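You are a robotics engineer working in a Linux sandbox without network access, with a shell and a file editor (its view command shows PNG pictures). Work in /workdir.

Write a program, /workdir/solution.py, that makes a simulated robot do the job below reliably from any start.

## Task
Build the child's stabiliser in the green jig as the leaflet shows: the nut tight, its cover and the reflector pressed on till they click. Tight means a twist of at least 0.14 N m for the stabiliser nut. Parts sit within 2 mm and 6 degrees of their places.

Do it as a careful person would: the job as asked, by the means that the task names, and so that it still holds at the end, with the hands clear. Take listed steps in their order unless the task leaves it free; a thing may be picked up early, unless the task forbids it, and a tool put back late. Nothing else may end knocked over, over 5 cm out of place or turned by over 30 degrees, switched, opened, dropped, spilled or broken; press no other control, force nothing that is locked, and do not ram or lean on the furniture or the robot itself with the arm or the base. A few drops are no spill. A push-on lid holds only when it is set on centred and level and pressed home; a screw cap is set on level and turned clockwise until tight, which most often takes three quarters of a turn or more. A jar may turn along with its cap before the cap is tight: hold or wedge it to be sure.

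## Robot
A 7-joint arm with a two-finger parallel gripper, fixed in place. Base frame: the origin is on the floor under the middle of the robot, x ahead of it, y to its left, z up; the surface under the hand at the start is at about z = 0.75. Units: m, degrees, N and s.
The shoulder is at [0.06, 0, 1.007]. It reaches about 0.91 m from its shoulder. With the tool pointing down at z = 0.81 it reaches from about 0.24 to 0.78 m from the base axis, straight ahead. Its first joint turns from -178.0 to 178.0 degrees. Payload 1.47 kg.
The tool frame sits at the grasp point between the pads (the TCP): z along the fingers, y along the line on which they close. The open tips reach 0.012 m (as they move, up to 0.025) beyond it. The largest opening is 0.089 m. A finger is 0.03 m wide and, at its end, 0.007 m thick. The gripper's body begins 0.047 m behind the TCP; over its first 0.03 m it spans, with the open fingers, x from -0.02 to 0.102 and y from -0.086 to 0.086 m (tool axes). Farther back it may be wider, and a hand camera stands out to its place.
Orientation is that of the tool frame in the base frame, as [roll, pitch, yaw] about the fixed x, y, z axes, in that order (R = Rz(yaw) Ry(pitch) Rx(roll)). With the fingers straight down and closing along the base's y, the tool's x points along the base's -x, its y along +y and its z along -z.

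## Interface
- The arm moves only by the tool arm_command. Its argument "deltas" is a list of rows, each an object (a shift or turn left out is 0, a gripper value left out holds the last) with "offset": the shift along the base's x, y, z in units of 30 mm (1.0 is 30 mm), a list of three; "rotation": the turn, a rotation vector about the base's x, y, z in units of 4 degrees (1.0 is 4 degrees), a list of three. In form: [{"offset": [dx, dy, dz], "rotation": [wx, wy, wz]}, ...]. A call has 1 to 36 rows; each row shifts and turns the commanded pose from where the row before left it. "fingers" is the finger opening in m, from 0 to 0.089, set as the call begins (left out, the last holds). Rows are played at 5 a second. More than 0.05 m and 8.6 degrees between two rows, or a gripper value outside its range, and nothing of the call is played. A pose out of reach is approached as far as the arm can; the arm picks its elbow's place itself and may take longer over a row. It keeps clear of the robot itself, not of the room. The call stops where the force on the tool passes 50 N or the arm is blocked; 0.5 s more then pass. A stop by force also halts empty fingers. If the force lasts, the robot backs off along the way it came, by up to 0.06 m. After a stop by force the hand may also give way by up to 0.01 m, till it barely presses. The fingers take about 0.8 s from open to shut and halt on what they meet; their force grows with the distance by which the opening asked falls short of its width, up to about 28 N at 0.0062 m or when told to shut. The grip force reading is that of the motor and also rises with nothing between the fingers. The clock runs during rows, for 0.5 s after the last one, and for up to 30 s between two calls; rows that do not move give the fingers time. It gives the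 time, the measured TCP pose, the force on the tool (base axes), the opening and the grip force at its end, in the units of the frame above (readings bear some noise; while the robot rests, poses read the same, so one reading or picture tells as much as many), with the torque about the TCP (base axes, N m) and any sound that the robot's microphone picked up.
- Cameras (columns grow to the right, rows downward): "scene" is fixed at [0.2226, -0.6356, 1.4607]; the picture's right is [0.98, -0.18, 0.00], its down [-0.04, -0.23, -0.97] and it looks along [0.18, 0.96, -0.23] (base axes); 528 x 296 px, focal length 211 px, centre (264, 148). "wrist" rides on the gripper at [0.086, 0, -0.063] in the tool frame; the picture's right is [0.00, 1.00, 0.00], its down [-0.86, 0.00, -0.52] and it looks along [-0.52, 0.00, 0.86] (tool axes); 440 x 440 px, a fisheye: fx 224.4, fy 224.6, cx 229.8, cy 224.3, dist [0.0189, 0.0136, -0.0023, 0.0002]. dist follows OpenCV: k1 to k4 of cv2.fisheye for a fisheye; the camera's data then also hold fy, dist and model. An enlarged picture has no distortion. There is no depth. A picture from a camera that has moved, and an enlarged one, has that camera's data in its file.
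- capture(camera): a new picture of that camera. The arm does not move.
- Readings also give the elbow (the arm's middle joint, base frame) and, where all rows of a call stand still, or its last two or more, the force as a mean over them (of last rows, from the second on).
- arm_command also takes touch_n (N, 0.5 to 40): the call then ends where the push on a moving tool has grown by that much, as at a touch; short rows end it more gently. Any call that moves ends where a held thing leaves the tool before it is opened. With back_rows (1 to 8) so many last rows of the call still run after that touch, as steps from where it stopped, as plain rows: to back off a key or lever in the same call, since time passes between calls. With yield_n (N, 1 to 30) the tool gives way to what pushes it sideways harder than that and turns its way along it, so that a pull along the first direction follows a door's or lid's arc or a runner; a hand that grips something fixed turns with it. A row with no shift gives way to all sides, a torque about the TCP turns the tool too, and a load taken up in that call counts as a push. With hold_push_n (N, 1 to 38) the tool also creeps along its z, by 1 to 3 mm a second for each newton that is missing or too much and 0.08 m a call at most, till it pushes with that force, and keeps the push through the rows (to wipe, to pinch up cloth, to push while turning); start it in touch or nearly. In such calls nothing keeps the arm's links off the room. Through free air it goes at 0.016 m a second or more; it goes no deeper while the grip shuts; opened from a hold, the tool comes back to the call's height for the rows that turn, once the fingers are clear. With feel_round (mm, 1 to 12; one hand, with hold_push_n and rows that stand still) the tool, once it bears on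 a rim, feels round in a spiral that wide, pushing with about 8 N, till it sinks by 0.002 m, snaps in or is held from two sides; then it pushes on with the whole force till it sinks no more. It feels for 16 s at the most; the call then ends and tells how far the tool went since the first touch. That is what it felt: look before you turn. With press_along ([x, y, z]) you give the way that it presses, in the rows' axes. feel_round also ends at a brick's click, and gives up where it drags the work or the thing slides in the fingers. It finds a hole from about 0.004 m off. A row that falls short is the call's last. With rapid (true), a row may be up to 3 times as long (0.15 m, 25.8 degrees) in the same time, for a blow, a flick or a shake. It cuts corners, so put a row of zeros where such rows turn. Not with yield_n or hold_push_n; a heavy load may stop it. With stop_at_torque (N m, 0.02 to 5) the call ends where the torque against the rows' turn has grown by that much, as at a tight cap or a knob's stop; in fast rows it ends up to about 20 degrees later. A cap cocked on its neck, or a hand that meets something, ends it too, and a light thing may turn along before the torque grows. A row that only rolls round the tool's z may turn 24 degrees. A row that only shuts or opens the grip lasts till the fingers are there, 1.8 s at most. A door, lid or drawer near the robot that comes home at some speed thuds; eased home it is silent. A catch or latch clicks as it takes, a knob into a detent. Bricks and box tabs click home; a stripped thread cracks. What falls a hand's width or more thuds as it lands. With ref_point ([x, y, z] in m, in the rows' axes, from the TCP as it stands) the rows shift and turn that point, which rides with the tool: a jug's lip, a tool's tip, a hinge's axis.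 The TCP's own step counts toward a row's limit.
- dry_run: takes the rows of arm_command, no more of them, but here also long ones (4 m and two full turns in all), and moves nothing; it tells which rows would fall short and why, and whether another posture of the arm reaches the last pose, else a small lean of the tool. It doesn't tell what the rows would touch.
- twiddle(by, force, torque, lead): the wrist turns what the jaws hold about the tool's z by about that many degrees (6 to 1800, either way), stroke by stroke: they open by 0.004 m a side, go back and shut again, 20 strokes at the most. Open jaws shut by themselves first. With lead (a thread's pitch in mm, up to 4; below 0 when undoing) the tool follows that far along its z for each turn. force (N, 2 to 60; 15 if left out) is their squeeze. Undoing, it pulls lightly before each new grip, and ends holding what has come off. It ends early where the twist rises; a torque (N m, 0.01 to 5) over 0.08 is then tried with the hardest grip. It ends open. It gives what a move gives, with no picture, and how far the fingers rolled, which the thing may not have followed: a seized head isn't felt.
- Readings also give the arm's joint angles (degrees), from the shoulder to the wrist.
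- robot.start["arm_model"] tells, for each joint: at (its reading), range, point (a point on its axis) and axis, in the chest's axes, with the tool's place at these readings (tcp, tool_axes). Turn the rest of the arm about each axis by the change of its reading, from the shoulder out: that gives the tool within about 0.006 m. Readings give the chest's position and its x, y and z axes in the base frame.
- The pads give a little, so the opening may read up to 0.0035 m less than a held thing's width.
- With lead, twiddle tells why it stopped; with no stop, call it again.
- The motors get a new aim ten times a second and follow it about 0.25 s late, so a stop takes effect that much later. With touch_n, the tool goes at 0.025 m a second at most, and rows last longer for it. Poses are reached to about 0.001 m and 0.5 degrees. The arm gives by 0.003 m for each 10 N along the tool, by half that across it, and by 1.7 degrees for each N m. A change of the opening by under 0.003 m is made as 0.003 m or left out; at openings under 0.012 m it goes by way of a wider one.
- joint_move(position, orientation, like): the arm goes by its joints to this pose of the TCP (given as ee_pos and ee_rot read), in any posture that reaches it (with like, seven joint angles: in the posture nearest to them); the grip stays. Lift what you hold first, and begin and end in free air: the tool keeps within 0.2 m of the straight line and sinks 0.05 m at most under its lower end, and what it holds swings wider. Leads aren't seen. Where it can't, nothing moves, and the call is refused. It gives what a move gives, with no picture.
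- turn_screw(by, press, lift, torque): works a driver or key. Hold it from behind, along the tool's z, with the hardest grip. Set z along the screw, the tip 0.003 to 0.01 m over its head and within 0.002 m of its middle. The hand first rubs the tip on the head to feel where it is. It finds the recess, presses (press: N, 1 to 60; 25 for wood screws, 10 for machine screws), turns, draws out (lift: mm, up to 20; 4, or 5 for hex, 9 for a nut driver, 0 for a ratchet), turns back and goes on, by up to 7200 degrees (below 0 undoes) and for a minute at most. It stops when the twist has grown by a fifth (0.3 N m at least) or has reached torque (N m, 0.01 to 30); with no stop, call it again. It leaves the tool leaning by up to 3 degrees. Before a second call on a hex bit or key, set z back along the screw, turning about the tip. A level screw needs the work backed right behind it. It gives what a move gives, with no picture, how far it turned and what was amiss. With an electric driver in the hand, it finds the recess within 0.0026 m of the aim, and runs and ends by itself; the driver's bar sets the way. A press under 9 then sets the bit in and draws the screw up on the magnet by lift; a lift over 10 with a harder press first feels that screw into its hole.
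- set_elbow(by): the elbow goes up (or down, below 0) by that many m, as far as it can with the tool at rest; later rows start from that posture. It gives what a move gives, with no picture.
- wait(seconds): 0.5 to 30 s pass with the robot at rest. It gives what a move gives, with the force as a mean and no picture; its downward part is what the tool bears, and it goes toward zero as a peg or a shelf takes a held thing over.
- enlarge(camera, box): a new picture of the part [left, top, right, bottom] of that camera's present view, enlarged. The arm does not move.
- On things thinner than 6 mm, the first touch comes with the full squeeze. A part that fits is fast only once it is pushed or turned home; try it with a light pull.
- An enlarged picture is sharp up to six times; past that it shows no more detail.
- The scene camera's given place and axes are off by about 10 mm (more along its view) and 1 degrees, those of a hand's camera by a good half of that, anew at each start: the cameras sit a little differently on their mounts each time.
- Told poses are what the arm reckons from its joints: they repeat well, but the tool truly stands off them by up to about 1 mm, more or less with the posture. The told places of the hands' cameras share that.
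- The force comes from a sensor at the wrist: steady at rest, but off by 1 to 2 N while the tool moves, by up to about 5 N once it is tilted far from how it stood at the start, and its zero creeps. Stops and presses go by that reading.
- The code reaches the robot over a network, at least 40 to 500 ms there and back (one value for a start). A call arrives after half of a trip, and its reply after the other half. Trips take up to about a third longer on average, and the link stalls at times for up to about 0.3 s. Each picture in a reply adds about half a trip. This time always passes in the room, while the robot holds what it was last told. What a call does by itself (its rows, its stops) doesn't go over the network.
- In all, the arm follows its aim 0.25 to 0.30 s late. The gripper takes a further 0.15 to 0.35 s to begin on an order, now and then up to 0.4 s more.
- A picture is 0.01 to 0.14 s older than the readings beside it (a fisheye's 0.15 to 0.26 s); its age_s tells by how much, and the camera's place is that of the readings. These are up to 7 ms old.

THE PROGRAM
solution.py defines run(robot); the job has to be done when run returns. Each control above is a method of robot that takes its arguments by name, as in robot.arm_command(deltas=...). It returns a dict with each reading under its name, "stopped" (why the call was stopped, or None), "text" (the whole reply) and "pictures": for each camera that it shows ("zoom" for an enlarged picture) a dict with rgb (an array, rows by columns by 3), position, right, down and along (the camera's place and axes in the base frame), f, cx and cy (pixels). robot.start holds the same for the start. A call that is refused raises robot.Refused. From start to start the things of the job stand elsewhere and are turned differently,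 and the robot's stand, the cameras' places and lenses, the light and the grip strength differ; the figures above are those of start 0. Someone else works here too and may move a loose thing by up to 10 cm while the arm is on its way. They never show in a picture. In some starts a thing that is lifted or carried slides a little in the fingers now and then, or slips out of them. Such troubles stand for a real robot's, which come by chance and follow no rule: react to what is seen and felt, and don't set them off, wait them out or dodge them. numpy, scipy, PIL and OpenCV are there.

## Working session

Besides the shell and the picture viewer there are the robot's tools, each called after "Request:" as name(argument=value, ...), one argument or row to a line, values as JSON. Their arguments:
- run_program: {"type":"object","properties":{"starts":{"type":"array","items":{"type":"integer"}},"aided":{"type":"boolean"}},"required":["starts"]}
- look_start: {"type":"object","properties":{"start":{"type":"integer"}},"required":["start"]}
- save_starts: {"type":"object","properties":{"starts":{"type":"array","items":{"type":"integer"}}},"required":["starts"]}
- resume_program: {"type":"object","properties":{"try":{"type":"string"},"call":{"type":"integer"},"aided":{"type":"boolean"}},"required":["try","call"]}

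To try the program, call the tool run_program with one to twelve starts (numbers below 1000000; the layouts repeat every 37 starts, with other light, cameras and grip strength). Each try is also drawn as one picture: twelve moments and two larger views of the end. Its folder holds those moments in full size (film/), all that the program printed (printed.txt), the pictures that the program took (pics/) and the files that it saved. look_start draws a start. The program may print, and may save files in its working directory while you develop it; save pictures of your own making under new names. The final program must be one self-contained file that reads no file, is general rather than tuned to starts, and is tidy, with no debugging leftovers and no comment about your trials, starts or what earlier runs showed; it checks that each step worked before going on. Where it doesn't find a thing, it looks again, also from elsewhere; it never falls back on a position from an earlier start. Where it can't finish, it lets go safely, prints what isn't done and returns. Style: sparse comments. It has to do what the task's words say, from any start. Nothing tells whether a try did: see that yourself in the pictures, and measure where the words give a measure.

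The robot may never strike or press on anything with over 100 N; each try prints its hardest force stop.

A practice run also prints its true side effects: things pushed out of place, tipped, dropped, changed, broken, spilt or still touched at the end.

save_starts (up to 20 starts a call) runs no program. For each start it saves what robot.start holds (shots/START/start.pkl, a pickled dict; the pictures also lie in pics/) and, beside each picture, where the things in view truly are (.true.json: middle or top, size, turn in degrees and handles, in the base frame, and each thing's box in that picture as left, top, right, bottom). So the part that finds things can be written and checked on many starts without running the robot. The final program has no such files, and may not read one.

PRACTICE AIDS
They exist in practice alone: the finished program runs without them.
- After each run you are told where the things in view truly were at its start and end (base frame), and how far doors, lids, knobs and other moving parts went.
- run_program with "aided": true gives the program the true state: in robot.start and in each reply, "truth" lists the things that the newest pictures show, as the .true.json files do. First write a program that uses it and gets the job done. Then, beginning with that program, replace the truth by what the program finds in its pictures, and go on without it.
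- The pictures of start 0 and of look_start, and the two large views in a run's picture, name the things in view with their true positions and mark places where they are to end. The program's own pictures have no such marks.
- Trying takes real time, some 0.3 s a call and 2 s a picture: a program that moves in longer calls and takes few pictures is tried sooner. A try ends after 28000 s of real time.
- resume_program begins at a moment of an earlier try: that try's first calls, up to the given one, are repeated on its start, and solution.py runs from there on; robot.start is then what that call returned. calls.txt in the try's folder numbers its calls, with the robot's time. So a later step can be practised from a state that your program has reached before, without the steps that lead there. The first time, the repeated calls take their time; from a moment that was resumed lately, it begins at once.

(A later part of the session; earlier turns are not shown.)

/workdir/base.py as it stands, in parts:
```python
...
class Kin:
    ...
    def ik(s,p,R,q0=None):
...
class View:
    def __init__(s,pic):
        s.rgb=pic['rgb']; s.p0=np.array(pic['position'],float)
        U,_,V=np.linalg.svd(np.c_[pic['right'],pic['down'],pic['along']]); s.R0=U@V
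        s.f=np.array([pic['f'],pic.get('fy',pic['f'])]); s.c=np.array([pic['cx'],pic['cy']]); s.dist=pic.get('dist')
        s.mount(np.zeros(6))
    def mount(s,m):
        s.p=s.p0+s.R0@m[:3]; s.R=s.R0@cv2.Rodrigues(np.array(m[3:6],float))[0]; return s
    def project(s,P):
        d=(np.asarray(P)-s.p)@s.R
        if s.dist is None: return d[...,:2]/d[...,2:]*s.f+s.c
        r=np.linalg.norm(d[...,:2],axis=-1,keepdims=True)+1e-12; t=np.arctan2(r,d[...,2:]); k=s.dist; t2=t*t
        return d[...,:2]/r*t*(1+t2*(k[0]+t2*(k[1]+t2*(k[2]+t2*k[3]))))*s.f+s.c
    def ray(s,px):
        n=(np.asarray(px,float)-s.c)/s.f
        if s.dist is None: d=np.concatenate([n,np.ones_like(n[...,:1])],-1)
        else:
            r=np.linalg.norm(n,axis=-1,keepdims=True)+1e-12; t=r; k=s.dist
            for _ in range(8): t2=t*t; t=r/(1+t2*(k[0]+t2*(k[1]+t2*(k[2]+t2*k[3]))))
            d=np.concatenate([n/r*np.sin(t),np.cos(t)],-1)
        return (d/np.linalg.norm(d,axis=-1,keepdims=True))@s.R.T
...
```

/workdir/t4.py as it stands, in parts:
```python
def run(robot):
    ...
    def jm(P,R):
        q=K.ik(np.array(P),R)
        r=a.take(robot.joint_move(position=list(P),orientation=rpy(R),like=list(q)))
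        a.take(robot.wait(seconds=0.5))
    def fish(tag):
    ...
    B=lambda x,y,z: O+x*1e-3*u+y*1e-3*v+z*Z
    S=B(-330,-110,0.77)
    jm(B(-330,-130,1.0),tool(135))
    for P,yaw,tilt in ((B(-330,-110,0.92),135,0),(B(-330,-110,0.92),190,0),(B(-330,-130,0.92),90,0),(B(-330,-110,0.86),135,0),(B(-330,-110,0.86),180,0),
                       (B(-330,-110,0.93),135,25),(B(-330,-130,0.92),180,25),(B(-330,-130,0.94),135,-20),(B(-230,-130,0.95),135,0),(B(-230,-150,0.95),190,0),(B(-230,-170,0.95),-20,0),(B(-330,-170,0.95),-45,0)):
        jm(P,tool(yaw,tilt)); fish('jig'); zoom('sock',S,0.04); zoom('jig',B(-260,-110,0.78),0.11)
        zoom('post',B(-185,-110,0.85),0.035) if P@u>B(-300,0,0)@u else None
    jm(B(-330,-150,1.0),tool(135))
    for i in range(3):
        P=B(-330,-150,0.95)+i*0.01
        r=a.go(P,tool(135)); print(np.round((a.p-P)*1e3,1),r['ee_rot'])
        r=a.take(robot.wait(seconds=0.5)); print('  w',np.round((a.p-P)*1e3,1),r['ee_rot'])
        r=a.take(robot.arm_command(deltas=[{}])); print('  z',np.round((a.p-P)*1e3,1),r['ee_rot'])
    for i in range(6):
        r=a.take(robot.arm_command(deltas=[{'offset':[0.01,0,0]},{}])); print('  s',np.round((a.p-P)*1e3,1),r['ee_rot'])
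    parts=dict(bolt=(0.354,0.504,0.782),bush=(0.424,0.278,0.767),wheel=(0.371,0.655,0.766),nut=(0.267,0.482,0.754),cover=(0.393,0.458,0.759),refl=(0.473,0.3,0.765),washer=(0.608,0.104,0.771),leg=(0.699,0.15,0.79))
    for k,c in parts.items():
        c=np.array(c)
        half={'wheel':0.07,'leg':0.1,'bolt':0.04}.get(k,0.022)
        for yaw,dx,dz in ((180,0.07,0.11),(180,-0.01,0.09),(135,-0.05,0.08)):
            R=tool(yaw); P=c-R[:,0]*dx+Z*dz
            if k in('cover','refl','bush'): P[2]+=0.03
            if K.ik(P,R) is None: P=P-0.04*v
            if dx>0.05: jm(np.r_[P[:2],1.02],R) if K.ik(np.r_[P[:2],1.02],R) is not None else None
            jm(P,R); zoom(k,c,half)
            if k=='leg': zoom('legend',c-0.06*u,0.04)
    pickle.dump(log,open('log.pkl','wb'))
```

Request:
run_program(
  starts=[0],
)

```text
start 0: the program crashed; ended at 88 s after 104 calls; force stops 0; side effects: none; picture: runs/006_start0/film.png
truly, at the start (base frame, m): stabiliser axle bolt middle [0.354, 0.504, 0.782], turned -68.0 degrees; brass wheel bush middle [0.424, 0.278, 0.767], turned -174.0 degrees; pink stabiliser wheel middle [0.371, 0.655, 0.766], turned -114.0 degrees; white stabiliser leg middle [0.699, 0.15, 0.79], turned -46.0 degrees; stabiliser nut middle [0.267, 0.482, 0.754], turned 152.0 degrees; black nut cover middle [0.393, 0.458, 0.759], turned -144.0 degrees; round orange reflector middle [0.473, 0.3, 0.765], turned 63.0 degrees; stabiliser leaflet middle [0.625, 0.425, 0.883], turned -44.0 degrees
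truly, at the end (base frame, m): stabiliser axle bolt middle [0.354, 0.504, 0.782], turned -68.0 degrees; stabiliser washer middle [0.576, 0.135, 0.771], turned -44.0 degrees; brass wheel bush middle [0.424, 0.278, 0.767], turned -174.0 degrees; pink stabiliser wheel middle [0.371, 0.655, 0.766], turned -114.0 degrees; stabiliser washer middle [0.608, 0.104, 0.771], turned -44.0 degrees; white stabiliser leg middle [0.699, 0.15, 0.79], turned -46.0 degrees; stabiliser washer middle [0.64, 0.072, 0.771], turned -44.0 degrees; stabiliser nut middle [0.267, 0.482, 0.754], turned 152.0 degrees; black nut cover middle [0.393, 0.458, 0.759], turned -144.0 degrees; round orange reflector middle [0.473, 0.3, 0.765], turned 63.0 degrees; stabiliser leaflet middle [0.625, 0.425, 0.883], turned -44.0 degrees; washer peg board middle [0.608, 0.104, 0.762], turned -44.0 degrees; leg rest middle [0.695, 0.154, 0.778], turned -46.0 degrees; reflector rest middle [0.778, 0.184, 0.756], turned -45.0 degrees
[-0.1 -0.1 -0.1] [179.9, 0.1, 135.3]
  w [-0.4 -0.2 -0.1] [179.9, 0.1, 135.3]
  z [-0.4 -0.2 -0.2] [179.9, 0.1, 135.3]
[ 0.2  0.  -1.2] [-179.7, -0.3, 134.8]
  w [-0.1 -0.1 -0.1] [-179.8, -0.3, 134.8]
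  z [-0.1 -0.1 -0.2] [-179.8, -0.3, 134.8]
[ 0.3  0.1 -0.5] [-180.0, 0.1, 134.8]
  w [ 0.2  0.2 -0.2] [179.9, 0.1, 134.8]
  z [ 0.2  0.3 -0.2] [179.9, 0.1, 134.8]
  s [ 0.2  0.3 -0.2] [179.9, 0.1, 134.8]
  s [ 1.1  0.2 -0.3] [179.9, 0.1, 134.8]
  s [ 1.1  0.2 -0.3] [179.9, 0.1, 134.8]
  s [ 1.1  0.2 -0.3] [179.9, 0.1, 134.8]
  s [2.1 0.2 0. ] [179.9, 0.1, 134.8]
  s [2.  0.2 0. ] [179.9, 0.1, 134.8]
Traceback (most recent call last):
  File "solution.py", line 120, in run
    jm(P,R); zoom(k,c,half)
    ~~^^^^^
  File "solution.py", line 90, in jm
    r=a.take(robot.joint_move(position=list(P),orientation=rpy(R),like=list(q)))
                                                                       ~~~~^^^
TypeError: 'NoneType' object is not iterable
```

```bash
cd /workdir; python3 - <<'EOF'
s=open('t4.py').read()
s=s.replace("        q=K.ik(np.array(P),R)\n","        q=K.ik(np.array(P),R)\n        if q is None: print('no ik',P); return\n")
a=s.index("    for i in range(3):"); b=s.index("    parts=dict")
s=s[:a]+s[b:]
open('t4.py','w').write(s)
EOF
cat base.py t4.py > solution.py
```

```text
(no output)
```

Request:
run_program(
  starts=[0],
)

```text
start 0: the program crashed; ended at 76 s after 90 calls; force stops 0; side effects: none; picture: runs/007_start0/film.png
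truly, at the start (base frame, m): stabiliser axle bolt middle [0.354, 0.504, 0.782], turned -68.0 degrees; brass wheel bush middle [0.424, 0.278, 0.767], turned -174.0 degrees; pink stabiliser wheel middle [0.371, 0.655, 0.766], turned -114.0 degrees; white stabiliser leg middle [0.699, 0.15, 0.79], turned -46.0 degrees; stabiliser nut middle [0.267, 0.482, 0.754], turned 152.0 degrees; black nut cover middle [0.393, 0.458, 0.759], turned -144.0 degrees; round orange reflector middle [0.473, 0.3, 0.765], turned 63.0 degrees; stabiliser leaflet middle [0.625, 0.425, 0.883], turned -44.0 degrees
truly, at the end (base frame, m): stabiliser axle bolt middle [0.354, 0.504, 0.782], turned -68.0 degrees; stabiliser washer middle [0.576, 0.135, 0.771], turned -44.0 degrees; brass wheel bush middle [0.424, 0.278, 0.767], turned -174.0 degrees; pink stabiliser wheel middle [0.371, 0.655, 0.766], turned -114.0 degrees; stabiliser washer middle [0.608, 0.104, 0.771], turned -44.0 degrees; white stabiliser leg middle [0.699, 0.15, 0.79], turned -46.0 degrees; stabiliser washer middle [0.64, 0.072, 0.771], turned -44.0 degrees; stabiliser nut middle [0.267, 0.482, 0.754], turned 152.0 degrees; black nut cover middle [0.393, 0.458, 0.759], turned -144.0 degrees; round orange reflector middle [0.473, 0.3, 0.765], turned 63.0 degrees; stabiliser leaflet middle [0.625, 0.425, 0.883], turned -44.0 degrees; washer peg board middle [0.608, 0.104, 0.762], turned -44.0 degrees; leg rest middle [0.695, 0.154, 0.778], turned -46.0 degrees; reflector rest middle [0.778, 0.184, 0.756], turned -45.0 degrees
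no ik [0.41271573 0.62671573 0.876     ]
Traceback (most recent call last):
  File "solution.py", line 114, in run
    jm(P,R); zoom(k,c,half)
             ~~~~^^^^^^^^^^
  File "solution.py", line 87, in zoom
    r=robot.enlarge(camera='wrist',box=[x-h,y-h,x+h,y+h]); log.append((tag,a.last,r['pictures']['zoom']))
Refused: -61.81967018400398 is not a number from 0 to 440
```

```bash
cd /workdir; cat > ba.py <<'EOF'
import sys
from base import *
from scipy.optimize import least_squares
np.set_printoptions(precision=2,suppress=True,linewidth=150)
L=pickle.load(open(sys.argv[1]+'/log.pkl','rb'))
for t,l,p in L[:36:4]:
    R=Rot.from_euler('xyz',l['ee_rot'],degrees=True).as_matrix()
    print(t,R.T@(p['position']-l['ee_pos'])*1e3,R.T@p['along']*1e3,p['f'])
V=[View(p) for t,l,p in L if t in('jig','sock','post')]
sift=cv2.SIFT_create(contrastThreshold=0.015)
F=[]
for v in V:
    k,d=sift.detectAndCompute(cv2.cvtColor(v.rgb,cv2.COLOR_RGB2GRAY),None); F.append((np.array([x.pt for x in k]),d))
bf=cv2.BFMatcher()
M=[]
def tri(a,b,pa,pb):
    da,db=a.ray(pa),b.ray(pb); n=np.cross(da,db); nn=np.linalg.norm(n,axis=1); w=b.p-a.p
    s=np.einsum('ij,ij->i',np.cross(w,db),n)/nn**2; t=np.einsum('ij,ij->i',np.cross(w,da),n)/nn**2
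    return (n@w)/nn,(a.p+da*s[:,None]+b.p+db*t[:,None])/2,s,t
for i in range(len(V)):
    for j in range(i):
        if np.linalg.norm(V[i].p-V[j].p)<0.03: continue
        m=[x for x,y in bf.knnMatch(F[i][1],F[j][1],k=2) if x.distance<0.7*y.distance]
        if len(m)<8: continue
        pa=F[i][0][[x.queryIdx for x in m]]; pb=F[j][0][[x.trainIdx for x in m]]
        e,P,s,t=tri(V[i],V[j],pa,pb); ok=(abs(e)<0.015)&(P[:,2]>0.72)&(P[:,2]<0.95)&(s>0.1)&(t>0.1)
        if ok.sum()>5: M.append((i,j,pa[ok],pb[ok]))
print(len(M),sum(len(m[2]) for m in M))
def res(x):
    for v in V: v.mount(x)
    o=[]
    for i,j,pa,pb in M:
        e,P,s,t=tri(V[i],V[j],pa+x[6:8],pb+x[6:8]); o.append(e/np.hypot(s/V[i].f[0],t/V[j].f[0]))
    return np.concatenate(o)
x=np.zeros(8)
for sc in (5,1,0.4): x=least_squares(res,x,loss='cauchy',f_scale=sc,x_scale=[1e-3]*6+[1,1]).x; print(x[:3]*1e3,np.degrees(x[3:6]),x[6:],np.median(abs(res(x))))
z=np.concatenate([tri(V[i],V[j],pa+x[6:8],pb+x[6:8])[1][:,2] for i,j,pa,pb in M])
h,e=np.histogram(z,np.arange(0.745,0.762,0.0005)); print(list(zip(np.round(e,4).tolist(),h.tolist())))
np.save(sys.argv[1]+'/mount.npy',x)
EOF
python3 ba.py runs/007_start0
```

```text
Traceback (most recent call last):
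  File "/workdir/ba.py", line 5, in <module>
    L=pickle.load(open(sys.argv[1]+'/log.pkl','rb'))
                  ~~~~^^^^^^^^^^^^^^^^^^^^^^^^^^^^^
FileNotFoundError: [Errno 2] No such file or directory: 'runs/007_start0/log.pkl'
```

```bash
cd /workdir; python3 - <<'EOF'
s=open('t4.py').read()
s=s.replace("        r=robot.enlarge(camera='wrist',box=[x-h,y-h,x+h,y+h])","        if not(0<x<440 and 0<y<440): return\n        r=robot.enlarge(camera='wrist',box=[float(c) for c in np.clip([x-h,y-h,x+h,y+h],0,440)])")
s=s.replace("((180,0.07,0.11),(180,-0.01,0.09),(135,-0.05,0.08))","((180 if k!='wheel' else 135,0.05,0.11),(180,-0.01,0.09),(135,-0.05,0.08))")
s=s.replace("    pickle.dump","        pickle.dump")
open('t4.py','w').write(s)
EOF
cat base.py t4.py > solution.py
```

```text
(no output)
```

Request:
run_program(
  starts=[0],
)

```text
start 0: the program ran to its end; ended at 128 s after 142 calls; force stops 0; side effects: none; picture: runs/008_start0/film.png
truly, at the start (base frame, m): stabiliser axle bolt middle [0.354, 0.504, 0.782], turned -68.0 degrees; brass wheel bush middle [0.424, 0.278, 0.767], turned -174.0 degrees; pink stabiliser wheel middle [0.371, 0.655, 0.766], turned -114.0 degrees; white stabiliser leg middle [0.699, 0.15, 0.79], turned -46.0 degrees; stabiliser nut middle [0.267, 0.482, 0.754], turned 152.0 degrees; black nut cover middle [0.393, 0.458, 0.759], turned -144.0 degrees; round orange reflector middle [0.473, 0.3, 0.765], turned 63.0 degrees; stabiliser leaflet middle [0.625, 0.425, 0.883], turned -44.0 degrees
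truly, at the end (base frame, m): stabiliser washer middle [0.576, 0.135, 0.771], turned -44.0 degrees; pink stabiliser wheel middle [0.371, 0.655, 0.766], turned -114.0 degrees; stabiliser washer middle [0.608, 0.104, 0.771], turned -44.0 degrees; white stabiliser leg middle [0.699, 0.15, 0.79], turned -46.0 degrees; stabiliser washer middle [0.64, 0.072, 0.771], turned -44.0 degrees; leg rest middle [0.695, 0.154, 0.778], turned -46.0 degrees; washer peg board middle [0.608, 0.104, 0.762], turned -44.0 degrees; reflector rest middle [0.778, 0.184, 0.756], turned -45.0 degrees; hand brush middle [0.884, 0.106, 0.789], turned 50.0 degrees; stabiliser leaflet middle [0.632, 0.449, 0.883], turned -50.0 degrees
```

```bash
cd /workdir; python3 ba.py runs/008_start0
```

```text
jig [ 86.48   0.59 -63.3 ] [-517.1    -0.21  856.01] 224.4
sock [ 85.75   0.18 -63.5 ] [-516.72   -0.97  856.2 ] 1210.6
jig [ 86.81   0.3  -63.75] [-518.1   -0.4  855.3] 381.1
jig [ 85.9    0.37 -63.6 ] [-517.1    -1.29  855.9 ] 224.4
sock [ 86.19   0.33 -62.96] [-517.69   -1.03  855.56] 1387.3
jig [ 86.23   0.6  -63.29] [-516.37   -0.08  856.3 ] 383.3
jig [ 86.54   0.17 -63.5 ] [-516.95   -0.37  856.01] 224.4
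jig [ 85.86   0.41 -63.4 ] [-517.06   -0.99  856.01] 224.4
jig [ 85.97  -0.47 -63.3 ] [-516.43    0.08  856.4 ] 224.4
360 21163
[2.95 3.43 4.31] [ 0.29 -0.61  0.41] [0.46 0.58] 0.2013367297854613
[3.06 3.54 4.34] [ 0.3  -0.62  0.41] [0.41 0.53] 0.2002356231247361
[3.08 3.55 4.31] [ 0.3  -0.63  0.41] [0.43 0.54] 0.19965882754650813
[(0.745, 42), (0.7455, 54), (0.746, 55), (0.7465, 89), (0.747, 141), (0.7475, 201), (0.748, 318), (0.7485, 552), (0.749, 998), (0.7495, 1773), (0.75, 2561), (0.7505, 2270), (0.751, 1301), (0.7515, 805), (0.752, 493), (0.7525, 347), (0.753, 243), (0.7535, 187), (0.754, 147), (0.7545, 98), (0.755, 81), (0.7555, 89), (0.756, 67), (0.7565, 100), (0.757, 87), (0.7575, 108), (0.758, 158), (0.7585, 131), (0.759, 99), (0.7595, 81), (0.76, 72), (0.7605, 64), (0.761, 50), (0.7615, 63)]
```

```bash
cd /workdir; sed -i "s/s.c=np.array(\[pic\['cx'\],pic\['cy'\]\])/s.c=np.array([pic['cx'],pic['cy']])-0.5/" base.py; cat >> ba.py <<'EOF'
def report(name):
    global x
    for sc in (1,0.4): x=least_squares(res,x,loss='cauchy',f_scale=sc,x_scale=[1e-3]*6+[1,1]).x
    r=res(x); zz=np.concatenate([np.full(len(m[2]),V[m[0]].dist is None and V[m[1]].dist is None) for m in M])
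    print(name,x[:3]*1e3,np.degrees(x[3:6]),x[6:],np.median(abs(r)),np.median(abs(r[zz])))
report('cam')
LL=[(l,p) for t,l,p in L if t in('jig','sock','post')]
Rs=[Rot.from_euler('xyz',l['ee_rot'],degrees=True).as_matrix() for l,p in LL]
Cp=np.mean([R.T@(v.p0-l['ee_pos']) for R,v,(l,p) in zip(Rs,V,LL)],0); Cr=Rot.from_matrix([R.T@v.R0 for R,v in zip(Rs,V)]).mean().as_matrix()
print(Cp*1e3,np.std([R.T@(v.p0-l['ee_pos']) for R,v,(l,p) in zip(Rs,V,LL)],0)*1e3,Cr)
for i in range(6): print(V[i].p0*1e3, np.array(LL[i][0]['ee_pos'])*1e3, V[i].R0[:,2]*1e3)
for R,v,(l,p) in zip(Rs,V,LL): v.p0=l['ee_pos']+R@Cp; v.R0=R@Cr
report('ee')
EOF
python3 ba.py runs/008_start0 | tail -13; python3 - <<'EOF'
import pickle,numpy as np
L=pickle.load(open('/workdir/runs/008_start0/log.pkl','rb'))
from PIL import Image,ImageDraw
S=[(i,x) for i,x in enumerate(L) if x[0] not in('jig','sock','post')]
S=[(i,x) for i,x in enumerate(L) if x[0] in('sock','post')][:8:2]+[(i,x) for i,x in enumerate(L) if x[0] in('post',)][:2]+S
print(len(S))
o=Image.new('RGB',(7*250,5*250))
for k,(i,x) in enumerate(S[:35]):
    im=Image.fromarray(x[2]['rgb']).resize((250,250),Image.LANCZOS); ImageDraw.Draw(im).text((2,2),f'{i} {x[0]}',fill=(255,255,0)); o.paste(im,(k%7*250,k//7*250))
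o.save('/workdir/pics/a.png')
EOF
```

```text
[3.08 3.54 4.31] [ 0.3  -0.63  0.41] [-0.07  0.05] 0.20007637211862878
[(0.745, 42), (0.7455, 54), (0.746, 56), (0.7465, 81), (0.747, 145), (0.7475, 201), (0.748, 313), (0.7485, 561), (0.749, 987), (0.7495, 1782), (0.75, 2546), (0.7505, 2280), (0.751, 1319), (0.7515, 811), (0.752, 498), (0.7525, 361), (0.753, 249), (0.7535, 197), (0.754, 147), (0.7545, 102), (0.755, 79), (0.7555, 89), (0.756, 71), (0.7565, 100), (0.757, 88), (0.7575, 111), (0.758, 156), (0.7585, 134), (0.759, 98), (0.7595, 80), (0.76, 72), (0.7605, 65), (0.761, 49), (0.7615, 61)]
cam [3.08 3.54 4.31] [ 0.3  -0.63  0.41] [-0.07  0.05] 0.20007642203426435 0.33913778032466224
[ 86.2    0.27 -63.38] [0.29 0.31 0.22] [[-0.   -0.86 -0.52]
 [ 1.   -0.   -0.  ]
 [ 0.   -0.52  0.86]]
[406.3 400.7 983.1] [467.2 339.3 919.8] [ 365.26 -365.95 -855.96]
[406.3 400.7 983.1] [467.2 339.3 919.8] [ 365.26 -365.95 -855.96]
[406.3 400.7 983.1] [467.2 339.3 919.8] [ 365.27 -365.9  -855.97]
[382.  324.9 983.5] [466.5 339.5 920. ] [ 509.32   87.37 -856.13]
[382.  324.9 983.5] [466.5 339.5 920. ] [ 509.32   87.32 -856.13]
[382.  324.9 983.5] [466.5 339.5 920. ] [ 509.32   87.32 -856.13]
ee [2.68 3.35 4.62] [ 0.33 -0.56  0.38] [-0.12  0.11] 0.23820897597539384 0.3926783929286617
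33
```

View /workdir/pics/a.png

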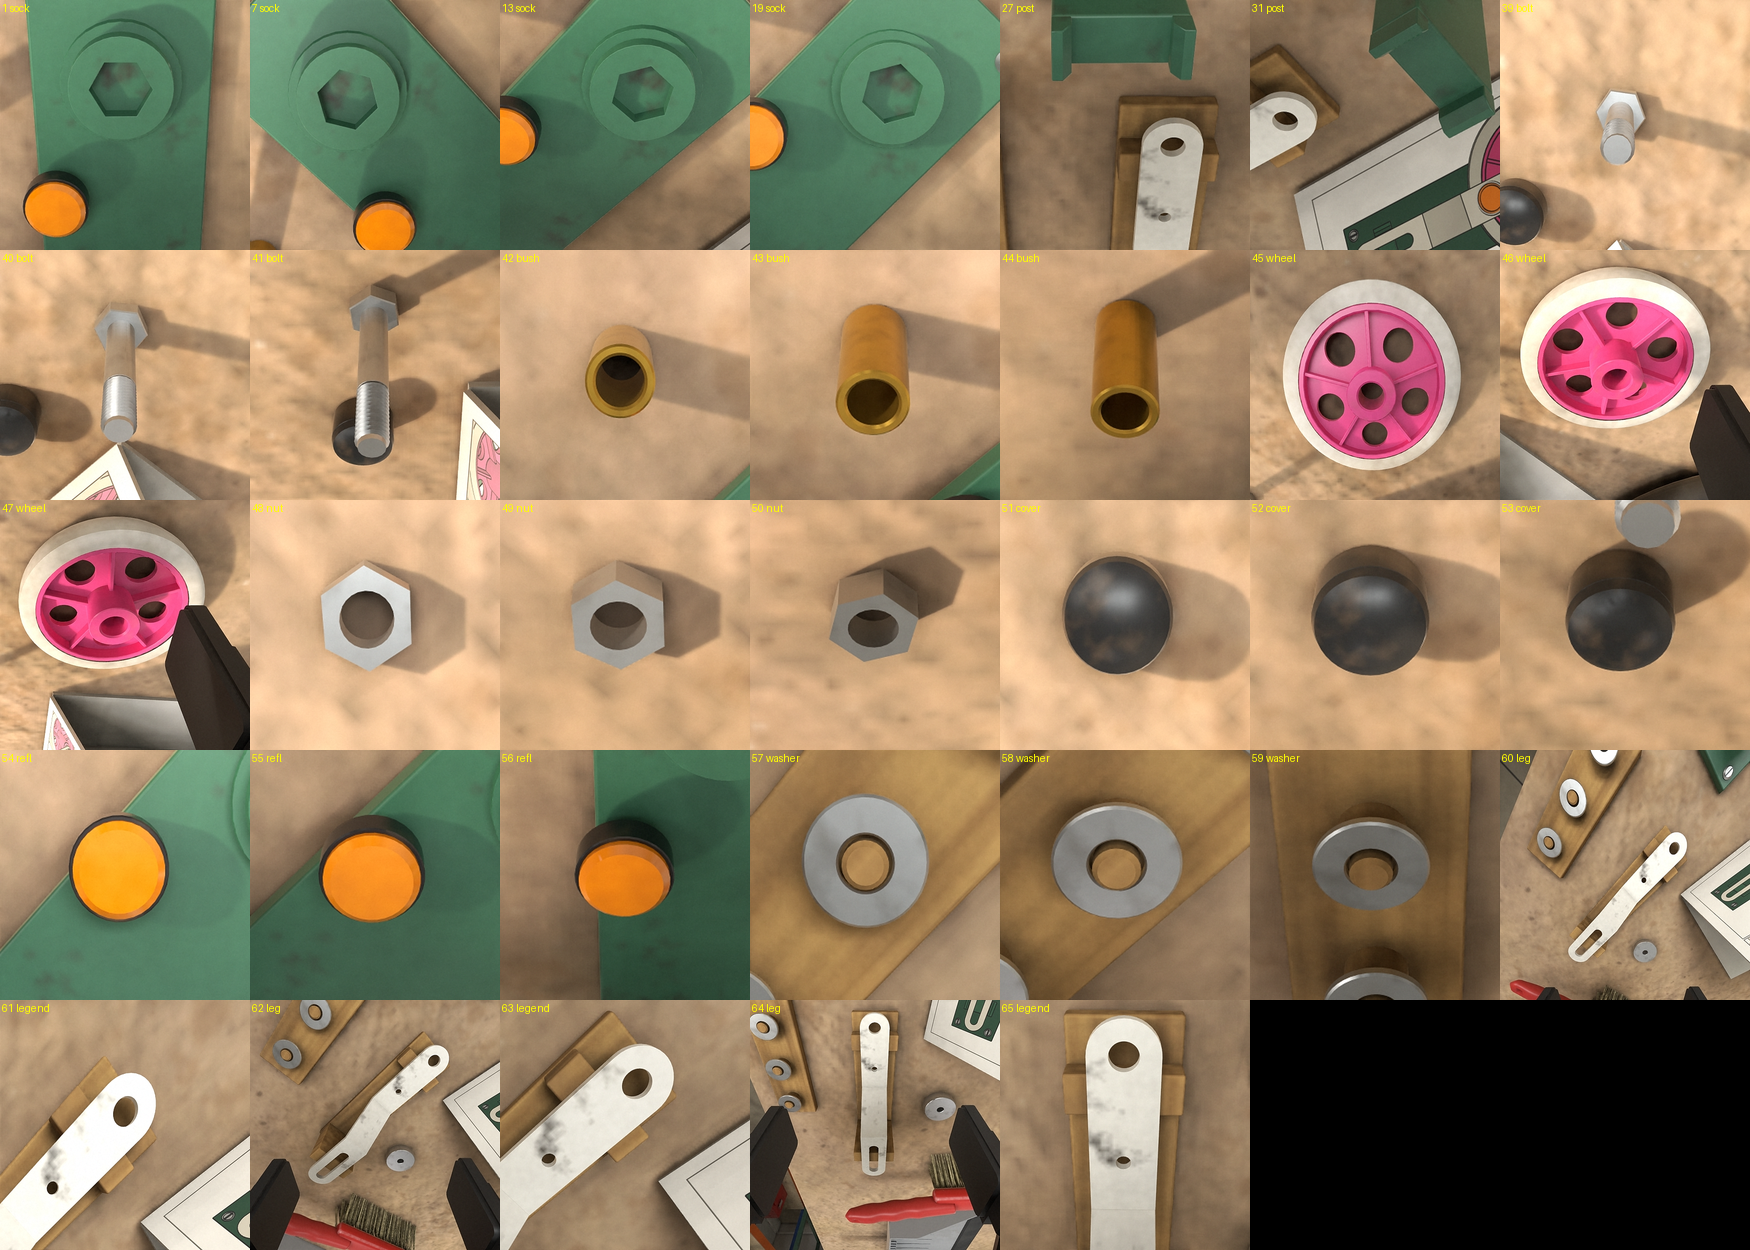

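```bash
cd /workdir; cat > meas.py <<'EOF'
from base import *
from scipy.optimize import least_squares
np.set_printoptions(precision=2,suppress=True,linewidth=170)
L=pickle.load(open('runs/008_start0/log.pkl','rb')); M=np.load('runs/008_start0/mount.npy')[:6]
def V(i): return View(L[i][2]).mount(M)
def ortho(v,c,yaw,x0,x1,y0,y1,z,res):
    x,y=np.meshgrid(np.arange(x0,x1,res),np.arange(y1,y0,-res)); a=np.radians(yaw)
    P=np.stack([c[0]+1e-3*(x*np.cos(a)-y*np.sin(a)),c[1]+1e-3*(x*np.sin(a)+y*np.cos(a)),np.full_like(x,z,dtype=float)],-1)
    return cv2.remap(v.rgb,v.project(P).astype(np.float32),None,cv2.INTER_CUBIC)
def ring(r,z,n=48,c=(0,0),a0=0,a1=360):
    a=np.radians(np.linspace(a0,a1,n,endpoint=False)+1); return np.c_[c[0]+r*np.cos(a),c[1]+r*np.sin(a),np.full(n,z),-np.sin(a),np.cos(a),np.zeros(n)]
def seg(a,b,n=10):
    a,b=np.array(a,float),np.array(b,float); t=np.linspace(0.1,0.9,n)[:,None]; return np.c_[a+t*(b-a),np.tile((b-a)/np.linalg.norm(b-a),(n,1))]
def loop(C,n=8): return np.vstack([seg(C[i-1],C[i],n) for i in range(len(C))])
def hexa(af,z,rot=0): 
    a=np.radians(np.arange(6)*60+rot); r=af/3**.5; return loop(np.c_[r*np.cos(a),r*np.sin(a),np.full(6,z)])
def put(m,x,y,yaw=0,z=0):
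    R=Rot.from_euler('z',yaw,degrees=True).as_matrix(); return np.c_[(m[:,:3]@R.T+[x,y,z])*1e-3,m[:,3:]@R.T]
def edges(v,m,reach):
    if not hasattr(v,'sm'): v.sm=cv2.GaussianBlur(v.rgb.astype(np.float32),(0,0),0.8)
    px=v.project(m[:,:3]); t=v.project(m[:,:3]+1e-4*m[:,3:])-px; t/=np.linalg.norm(t,axis=1,keepdims=True); n=t[:,::-1]*[1,-1]
    rp=max(2,reach*1e-3*v.f[0]/np.linalg.norm(m[:,:3].mean(0)-v.p)); s=np.arange(-np.ceil(rp)-2,np.ceil(rp)+2.1,0.5)
    prof=sum(cv2.remap(v.sm,(px[:,None]+k*t[:,None]+s[:,None]*n[:,None]).astype(np.float32),None,cv2.INTER_LINEAR) for k in (-1.5,0,1.5))/3
    g=np.linalg.norm(prof[:,2:]-prof[:,:-2],axis=2); s=s[1:-1]
    pk=(g[:,1:-1]>=g[:,2:])&(g[:,1:-1]>=g[:,:-2]); k=np.argmax(pk*np.sqrt(g[:,1:-1])*np.exp(-0.5*(s[1:-1]/rp)**2),1)+1; i=np.arange(len(k))
    a,b,c=g[i,k-1],g[i,k],g[i,k+1]; d=s[k]+0.25*(a-c)/np.minimum(a-2*b+c,-1e-6)
    ok=(b>2)&(px>4).all(1)&(px<435).all(1)&pk[i,k-1]
    return px+d[:,None]*n,n,ok*np.minimum(1,b/8)
def fit(ids,model,x0,reaches=(2,1,0.5,0.3),fixed=(),show=True,size=300):
    vs=[V(i) for i in ids]; names=[k for k in x0 if k not in fixed]; x=np.r_[[x0[k] for k in names],np.zeros(3*len(vs))].astype(float); N=len(names)
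    def ms(x):
        m=model(**dict(x0,**dict(zip(names,x)))); return [m+np.r_[x[N+3*j:N+3*j+3]*1e-3,0,0,0] for j in range(len(vs))]
    for r in reaches:
        E=[edges(v,m,r) for v,m in zip(vs,ms(x))]
        f=lambda x:np.concatenate([((v.project(m[:,:3])-e[0])*e[1]).sum(1)*e[2] for v,m,e in zip(vs,ms(x),E)]+[x[N:]*3])
        x=least_squares(f,x,loss='cauchy',f_scale=max(0.5,r*2)).x
    print({k:round(float(a),2) for k,a in zip(names,x)},'res',round(np.median(abs(f(x))),2),'shift',np.abs(x[N:]).max().round(2))
    out=[]
    for v,m in zip(vs,ms(x)):
        im=cv2.resize(v.rgb,None,fx=2,fy=2,interpolation=cv2.INTER_CUBIC)
        for p in v.project(m[:,:3]): cv2.circle(im,tuple(np.round(p*2+0.5).astype(int).tolist()),2,(0,0,255),-1)
        out.append(cv2.resize(im,(size,size),interpolation=cv2.INTER_AREA))
    return out
def save(ims,cols):
    ims=list(ims)+[np.zeros_like(ims[0])]*(-len(ims)%cols)
    cv2.imwrite('pics/a.png',np.vstack([np.hstack(ims[i:i+cols]) for i in range(0,len(ims),cols)])[...,::-1])
def grid(im,x0,y1,res,step):
    im=im.copy()
    for x in np.arange(np.ceil(x0/step)*step,x0+im.shape[1]*res,step):
        c=int((x-x0)/res); im[:,c:c+1]=im[:,c:c+1]//2+np.uint8([127,127,0]); cv2.putText(im,f'{x:.0f}',(c+2,12),0,0.4,(255,255,255))
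    for y in np.arange(np.floor(y1/step)*step,y1-im.shape[0]*res,-step):
        c=int((y1-y)/res); im[c:c+1]=im[c:c+1]//2+np.uint8([127,127,0]); cv2.putText(im,f'{y:.0f}',(2,c-2),0,0.4,(255,255,255))
    return im
EOF
python3 - <<'EOF'
from meas import *
print([(i,x[0]) for i,x in enumerate(L[:39])])
O=np.array([0.778,0.184])
a=grid(ortho(V(2),O,-45,-380,-130,-160,-60,0.758,0.2),-380,-60,0.2,10)
b=grid(ortho(V(60),[0.699,0.15],-46,-125,125,-30,30,0.774,0.2),-125,30,0.2,10)
c=grid(ortho(V(60),[0.699,0.15],-46,-125,125,-30,30,0.810,0.2),-125,30,0.2,10)
d=np.hstack([cv2.resize(L[i][2]['rgb'],(416,416)) for i in (27,31,35)]); d=np.pad(d,((0,0),(0,2),(0,0)))
cv2.imwrite('pics/a.png',np.vstack([a,b,c,d])[...,::-1])
EOF
```

```text
[(0, 'jig'), (1, 'sock'), (2, 'jig'), (3, 'jig'), (4, 'sock'), (5, 'jig'), (6, 'jig'), (7, 'sock'), (8, 'jig'), (9, 'jig'), (10, 'sock'), (11, 'jig'), (12, 'jig'), (13, 'sock'), (14, 'jig'), (15, 'jig'), (16, 'sock'), (17, 'jig'), (18, 'jig'), (19, 'sock'), (20, 'jig'), (21, 'jig'), (22, 'sock'), (23, 'jig'), (24, 'jig'), (25, 'sock'), (26, 'jig'), (27, 'post'), (28, 'jig'), (29, 'sock'), (30, 'jig'), (31, 'post'), (32, 'jig'), (33, 'sock'), (34, 'jig'), (35, 'post'), (36, 'jig'), (37, 'sock'), (38, 'jig')]
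```

View /workdir/pics/a.png

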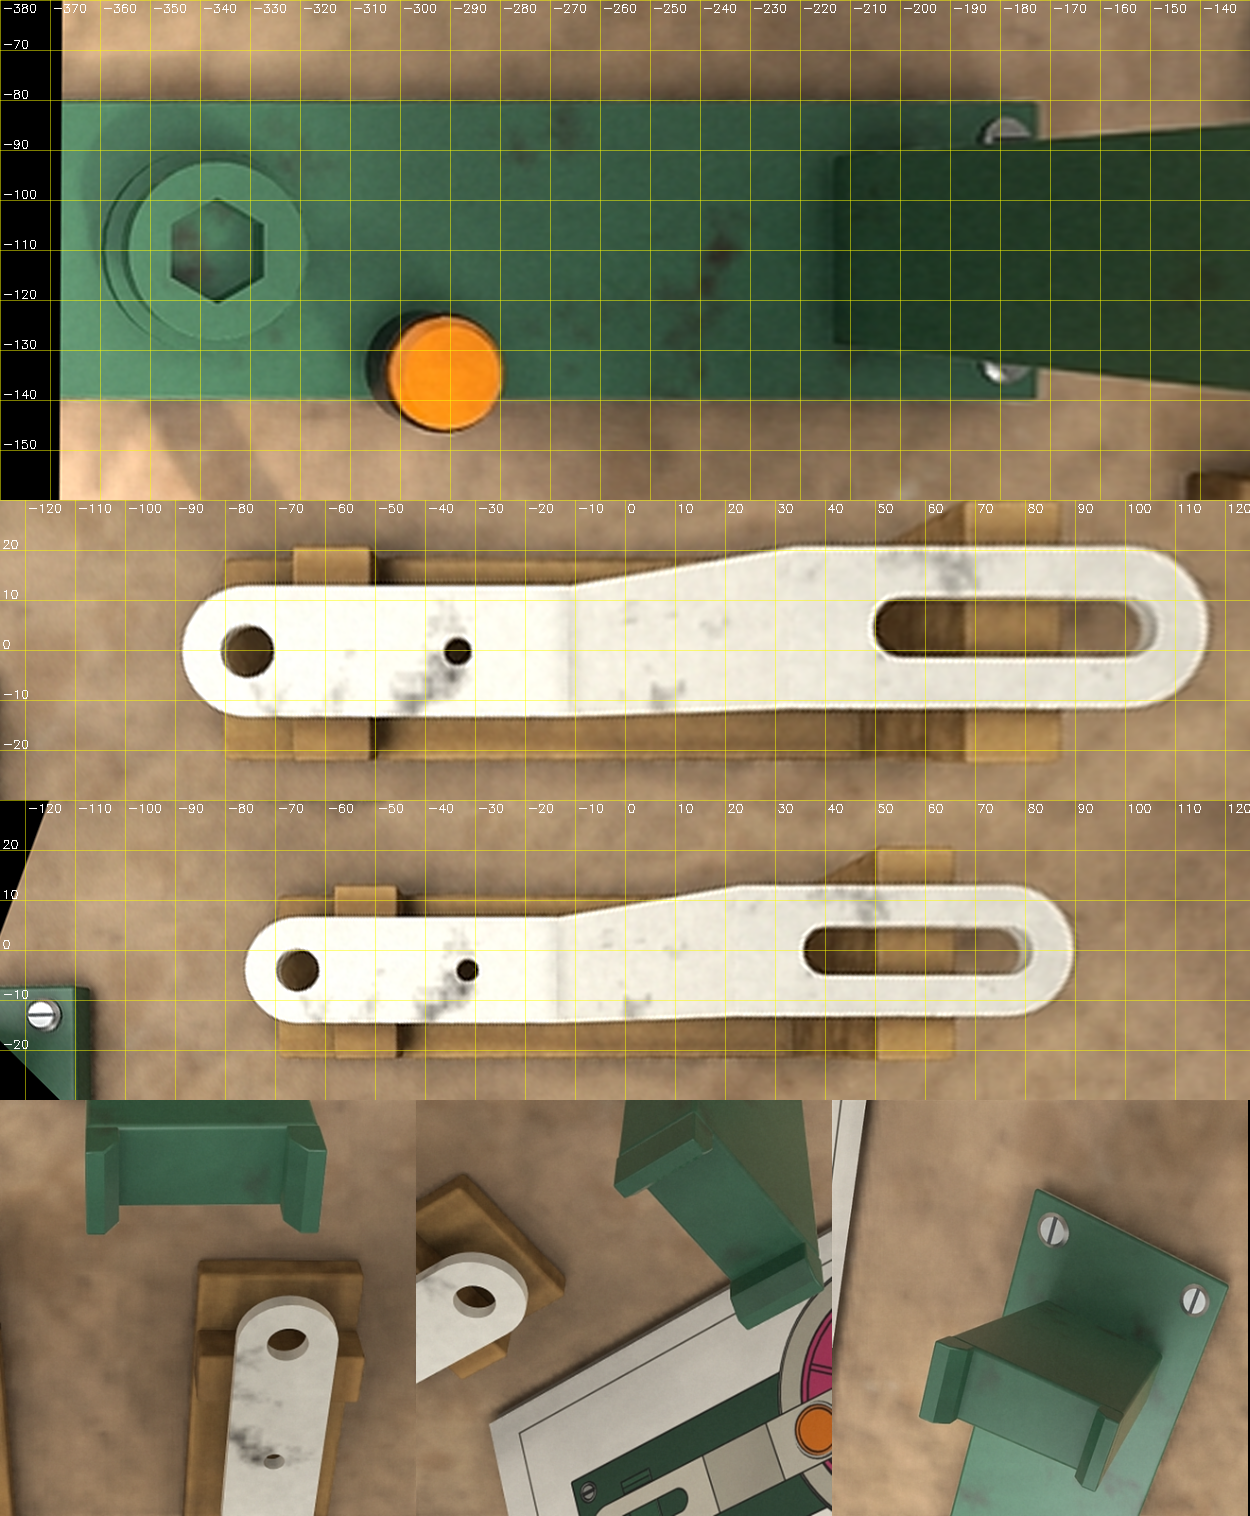

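```bash
cd /workdir; cat > m2.py <<'EOF'
from meas import *
O=np.array([778,184]);u=np.array([1,-1])/2**.5;v=np.array([1,1])/2**.5
S=O-340*u-110*v
ims=[]
def jig(x,y,yaw,zb,rb,af,zp,w,x0,x1):
    return put(np.vstack([ring(rb,zb),hexa(af,zb,30),seg([x0,w,zp],[100,w,zp],20),seg([x0,-w,zp],[20,-w,zp],10),seg([65,-w,zp],[x1,-w,zp],10),seg([x0,-w,zp],[x0,w,zp]),seg([x1,-w,zp],[x1,w,zp])]),x,y,yaw)
ims+=fit([1,4,7,10,13,16,19,22,2,5,26,34,38],jig,dict(x=S[0],y=S[1],yaw=-45,zb=770,rb=17,af=17.6,zp=758,w=30,x0=-35,x1=167),reaches=(3,2,1,.5,.3))[:4]
def post(x,y,yaw,a,b,z,ze,wo,wi):
    return put(np.vstack([seg([a,-12,z],[a,12,z]),seg([b,-12,z],[b,12,z])]+[seg([a,s*w,ze],[b,s*w,ze]) for s in (-1,1) for w in (wo,wi)]),x,y,yaw)
ims+=fit([27,31,35],post,dict(x=S[0],y=S[1],yaw=-45,a=127,b=143,z=848,ze=856,wo=18.5,wi=16),fixed=('x','y','yaw'),reaches=(3,2,1,.5,.3))
ims+=fit([39,40,41],lambda x,y,yaw,r,z,af,zh:put(np.vstack([ring(r,z),hexa(af,zh)]),x,y,yaw),dict(x=354,y=504,yaw=-68+30,r=4,z=815,af=17,zh=756.4),reaches=(1,.5,.3))
ims+=fit([42,43,44],lambda x,y,r,z,ri:put(np.vstack([ring(r,z),ring(ri,z)]),x,y),dict(x=424,y=278,r=7,z=784,ri=5.3),reaches=(1,.5,.3))[:2]
ims+=fit([45,46,47],lambda x,y,r,z,ri,rr,zr:put(np.vstack([ring(r,z),ring(ri,z),ring(rr,zr)]),x,y),dict(x=371,y=655,r=14,z=783,ri=7.3,rr=46,zr=770),reaches=(2,1,.5,.3))
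ims+=fit([48,49,50],lambda x,y,yaw,r,z,af:put(np.vstack([ring(r,z),hexa(af,z)]),x,y,yaw),dict(x=267,y=482,yaw=152+30,r=5,z=758,af=17),reaches=(1,.5,.3))[:1]
ims+=fit([51,52,53],lambda x,y,r,z:put(ring(r,z),x,y),dict(x=393,y=458,r=12.5,z=764),reaches=(1,.5,.3))[1:]
ims+=fit([54,55,56],lambda x,y,r,z:put(ring(r,z),x,y),dict(x=473,y=300,r=10.3,z=772),reaches=(1,.5,.3))[1:]
ims+=fit([57,58,59],lambda x,y,r,z,ri:put(np.vstack([ring(r,z),ring(ri,z)]),x,y),dict(x=608,y=104,r=12,z=772,ri=5.4),reaches=(1,.5,.3))[1:]
ims+=fit([61,63,65],lambda x,y,yaw,r,z,ri,d,r2:put(np.vstack([ring(r,z,24,a0=90,a1=270),ring(ri,z),ring(r2,z,16,(d,0)),seg([0,r,z],[60,r,z]),seg([0,-r,z],[60,-r,z])]),x,y,yaw),dict(x=699-76*.695,y=150+76*.719,yaw=-46,r=13,z=774,ri=5.3,d=42,r2=2.8),reaches=(1,.5,.3))[1:]
save(ims,6)
EOF
python3 m2.py
```

```text
{'x': 459.84, 'y': 346.57, 'yaw': -45.04, 'zb': 768.12, 'rb': 16.91, 'af': 17.71, 'zp': 757.51, 'w': 29.98, 'x0': -37.88, 'x1': 167.98} res 0.09 shift 1.19
{'a': 124.62, 'b': 139.96, 'z': 838.78, 'ze': 861.25, 'wo': 16.4, 'wi': 16.4} res 0.05 shift 11.59
{'x': 354.62, 'y': 503.89, 'yaw': -38.4, 'r': 4.01, 'z': 815.05, 'af': 16.79, 'zh': 756.2} res 0.23 shift 2.17
{'x': 424.69, 'y': 278.35, 'r': 7.64, 'z': 783.27, 'ri': 5.31} res 0.17 shift 0.11
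{'x': 370.69, 'y': 654.66, 'r': 14.72, 'z': 782.79, 'ri': 7.88, 'rr': 46.88, 'zr': 771.24} res 0.16 shift 0.45
{'x': 267.49, 'y': 482.11, 'yaw': 182.09, 'r': 5.31, 'z': 758.31, 'af': 17.03} res 0.08 shift 0.57
{'x': 390.99, 'y': 458.09, 'r': 11.98, 'z': 774.06} res 0.18 shift 8.63
{'x': 473.22, 'y': 300.53, 'r': 10.51, 'z': 771.79} res 0.12 shift 0.17
{'x': 608.8, 'y': 103.8, 'r': 12.53, 'z': 770.93, 'ri': 6.03} res 0.16 shift 5.7
{'x': 646.22, 'y': 204.27, 'yaw': -45.99, 'r': 13.01, 'z': 774.02, 'ri': 5.37, 'd': 42.05, 'r2': 2.82} res 0.11 shift 0.14
```

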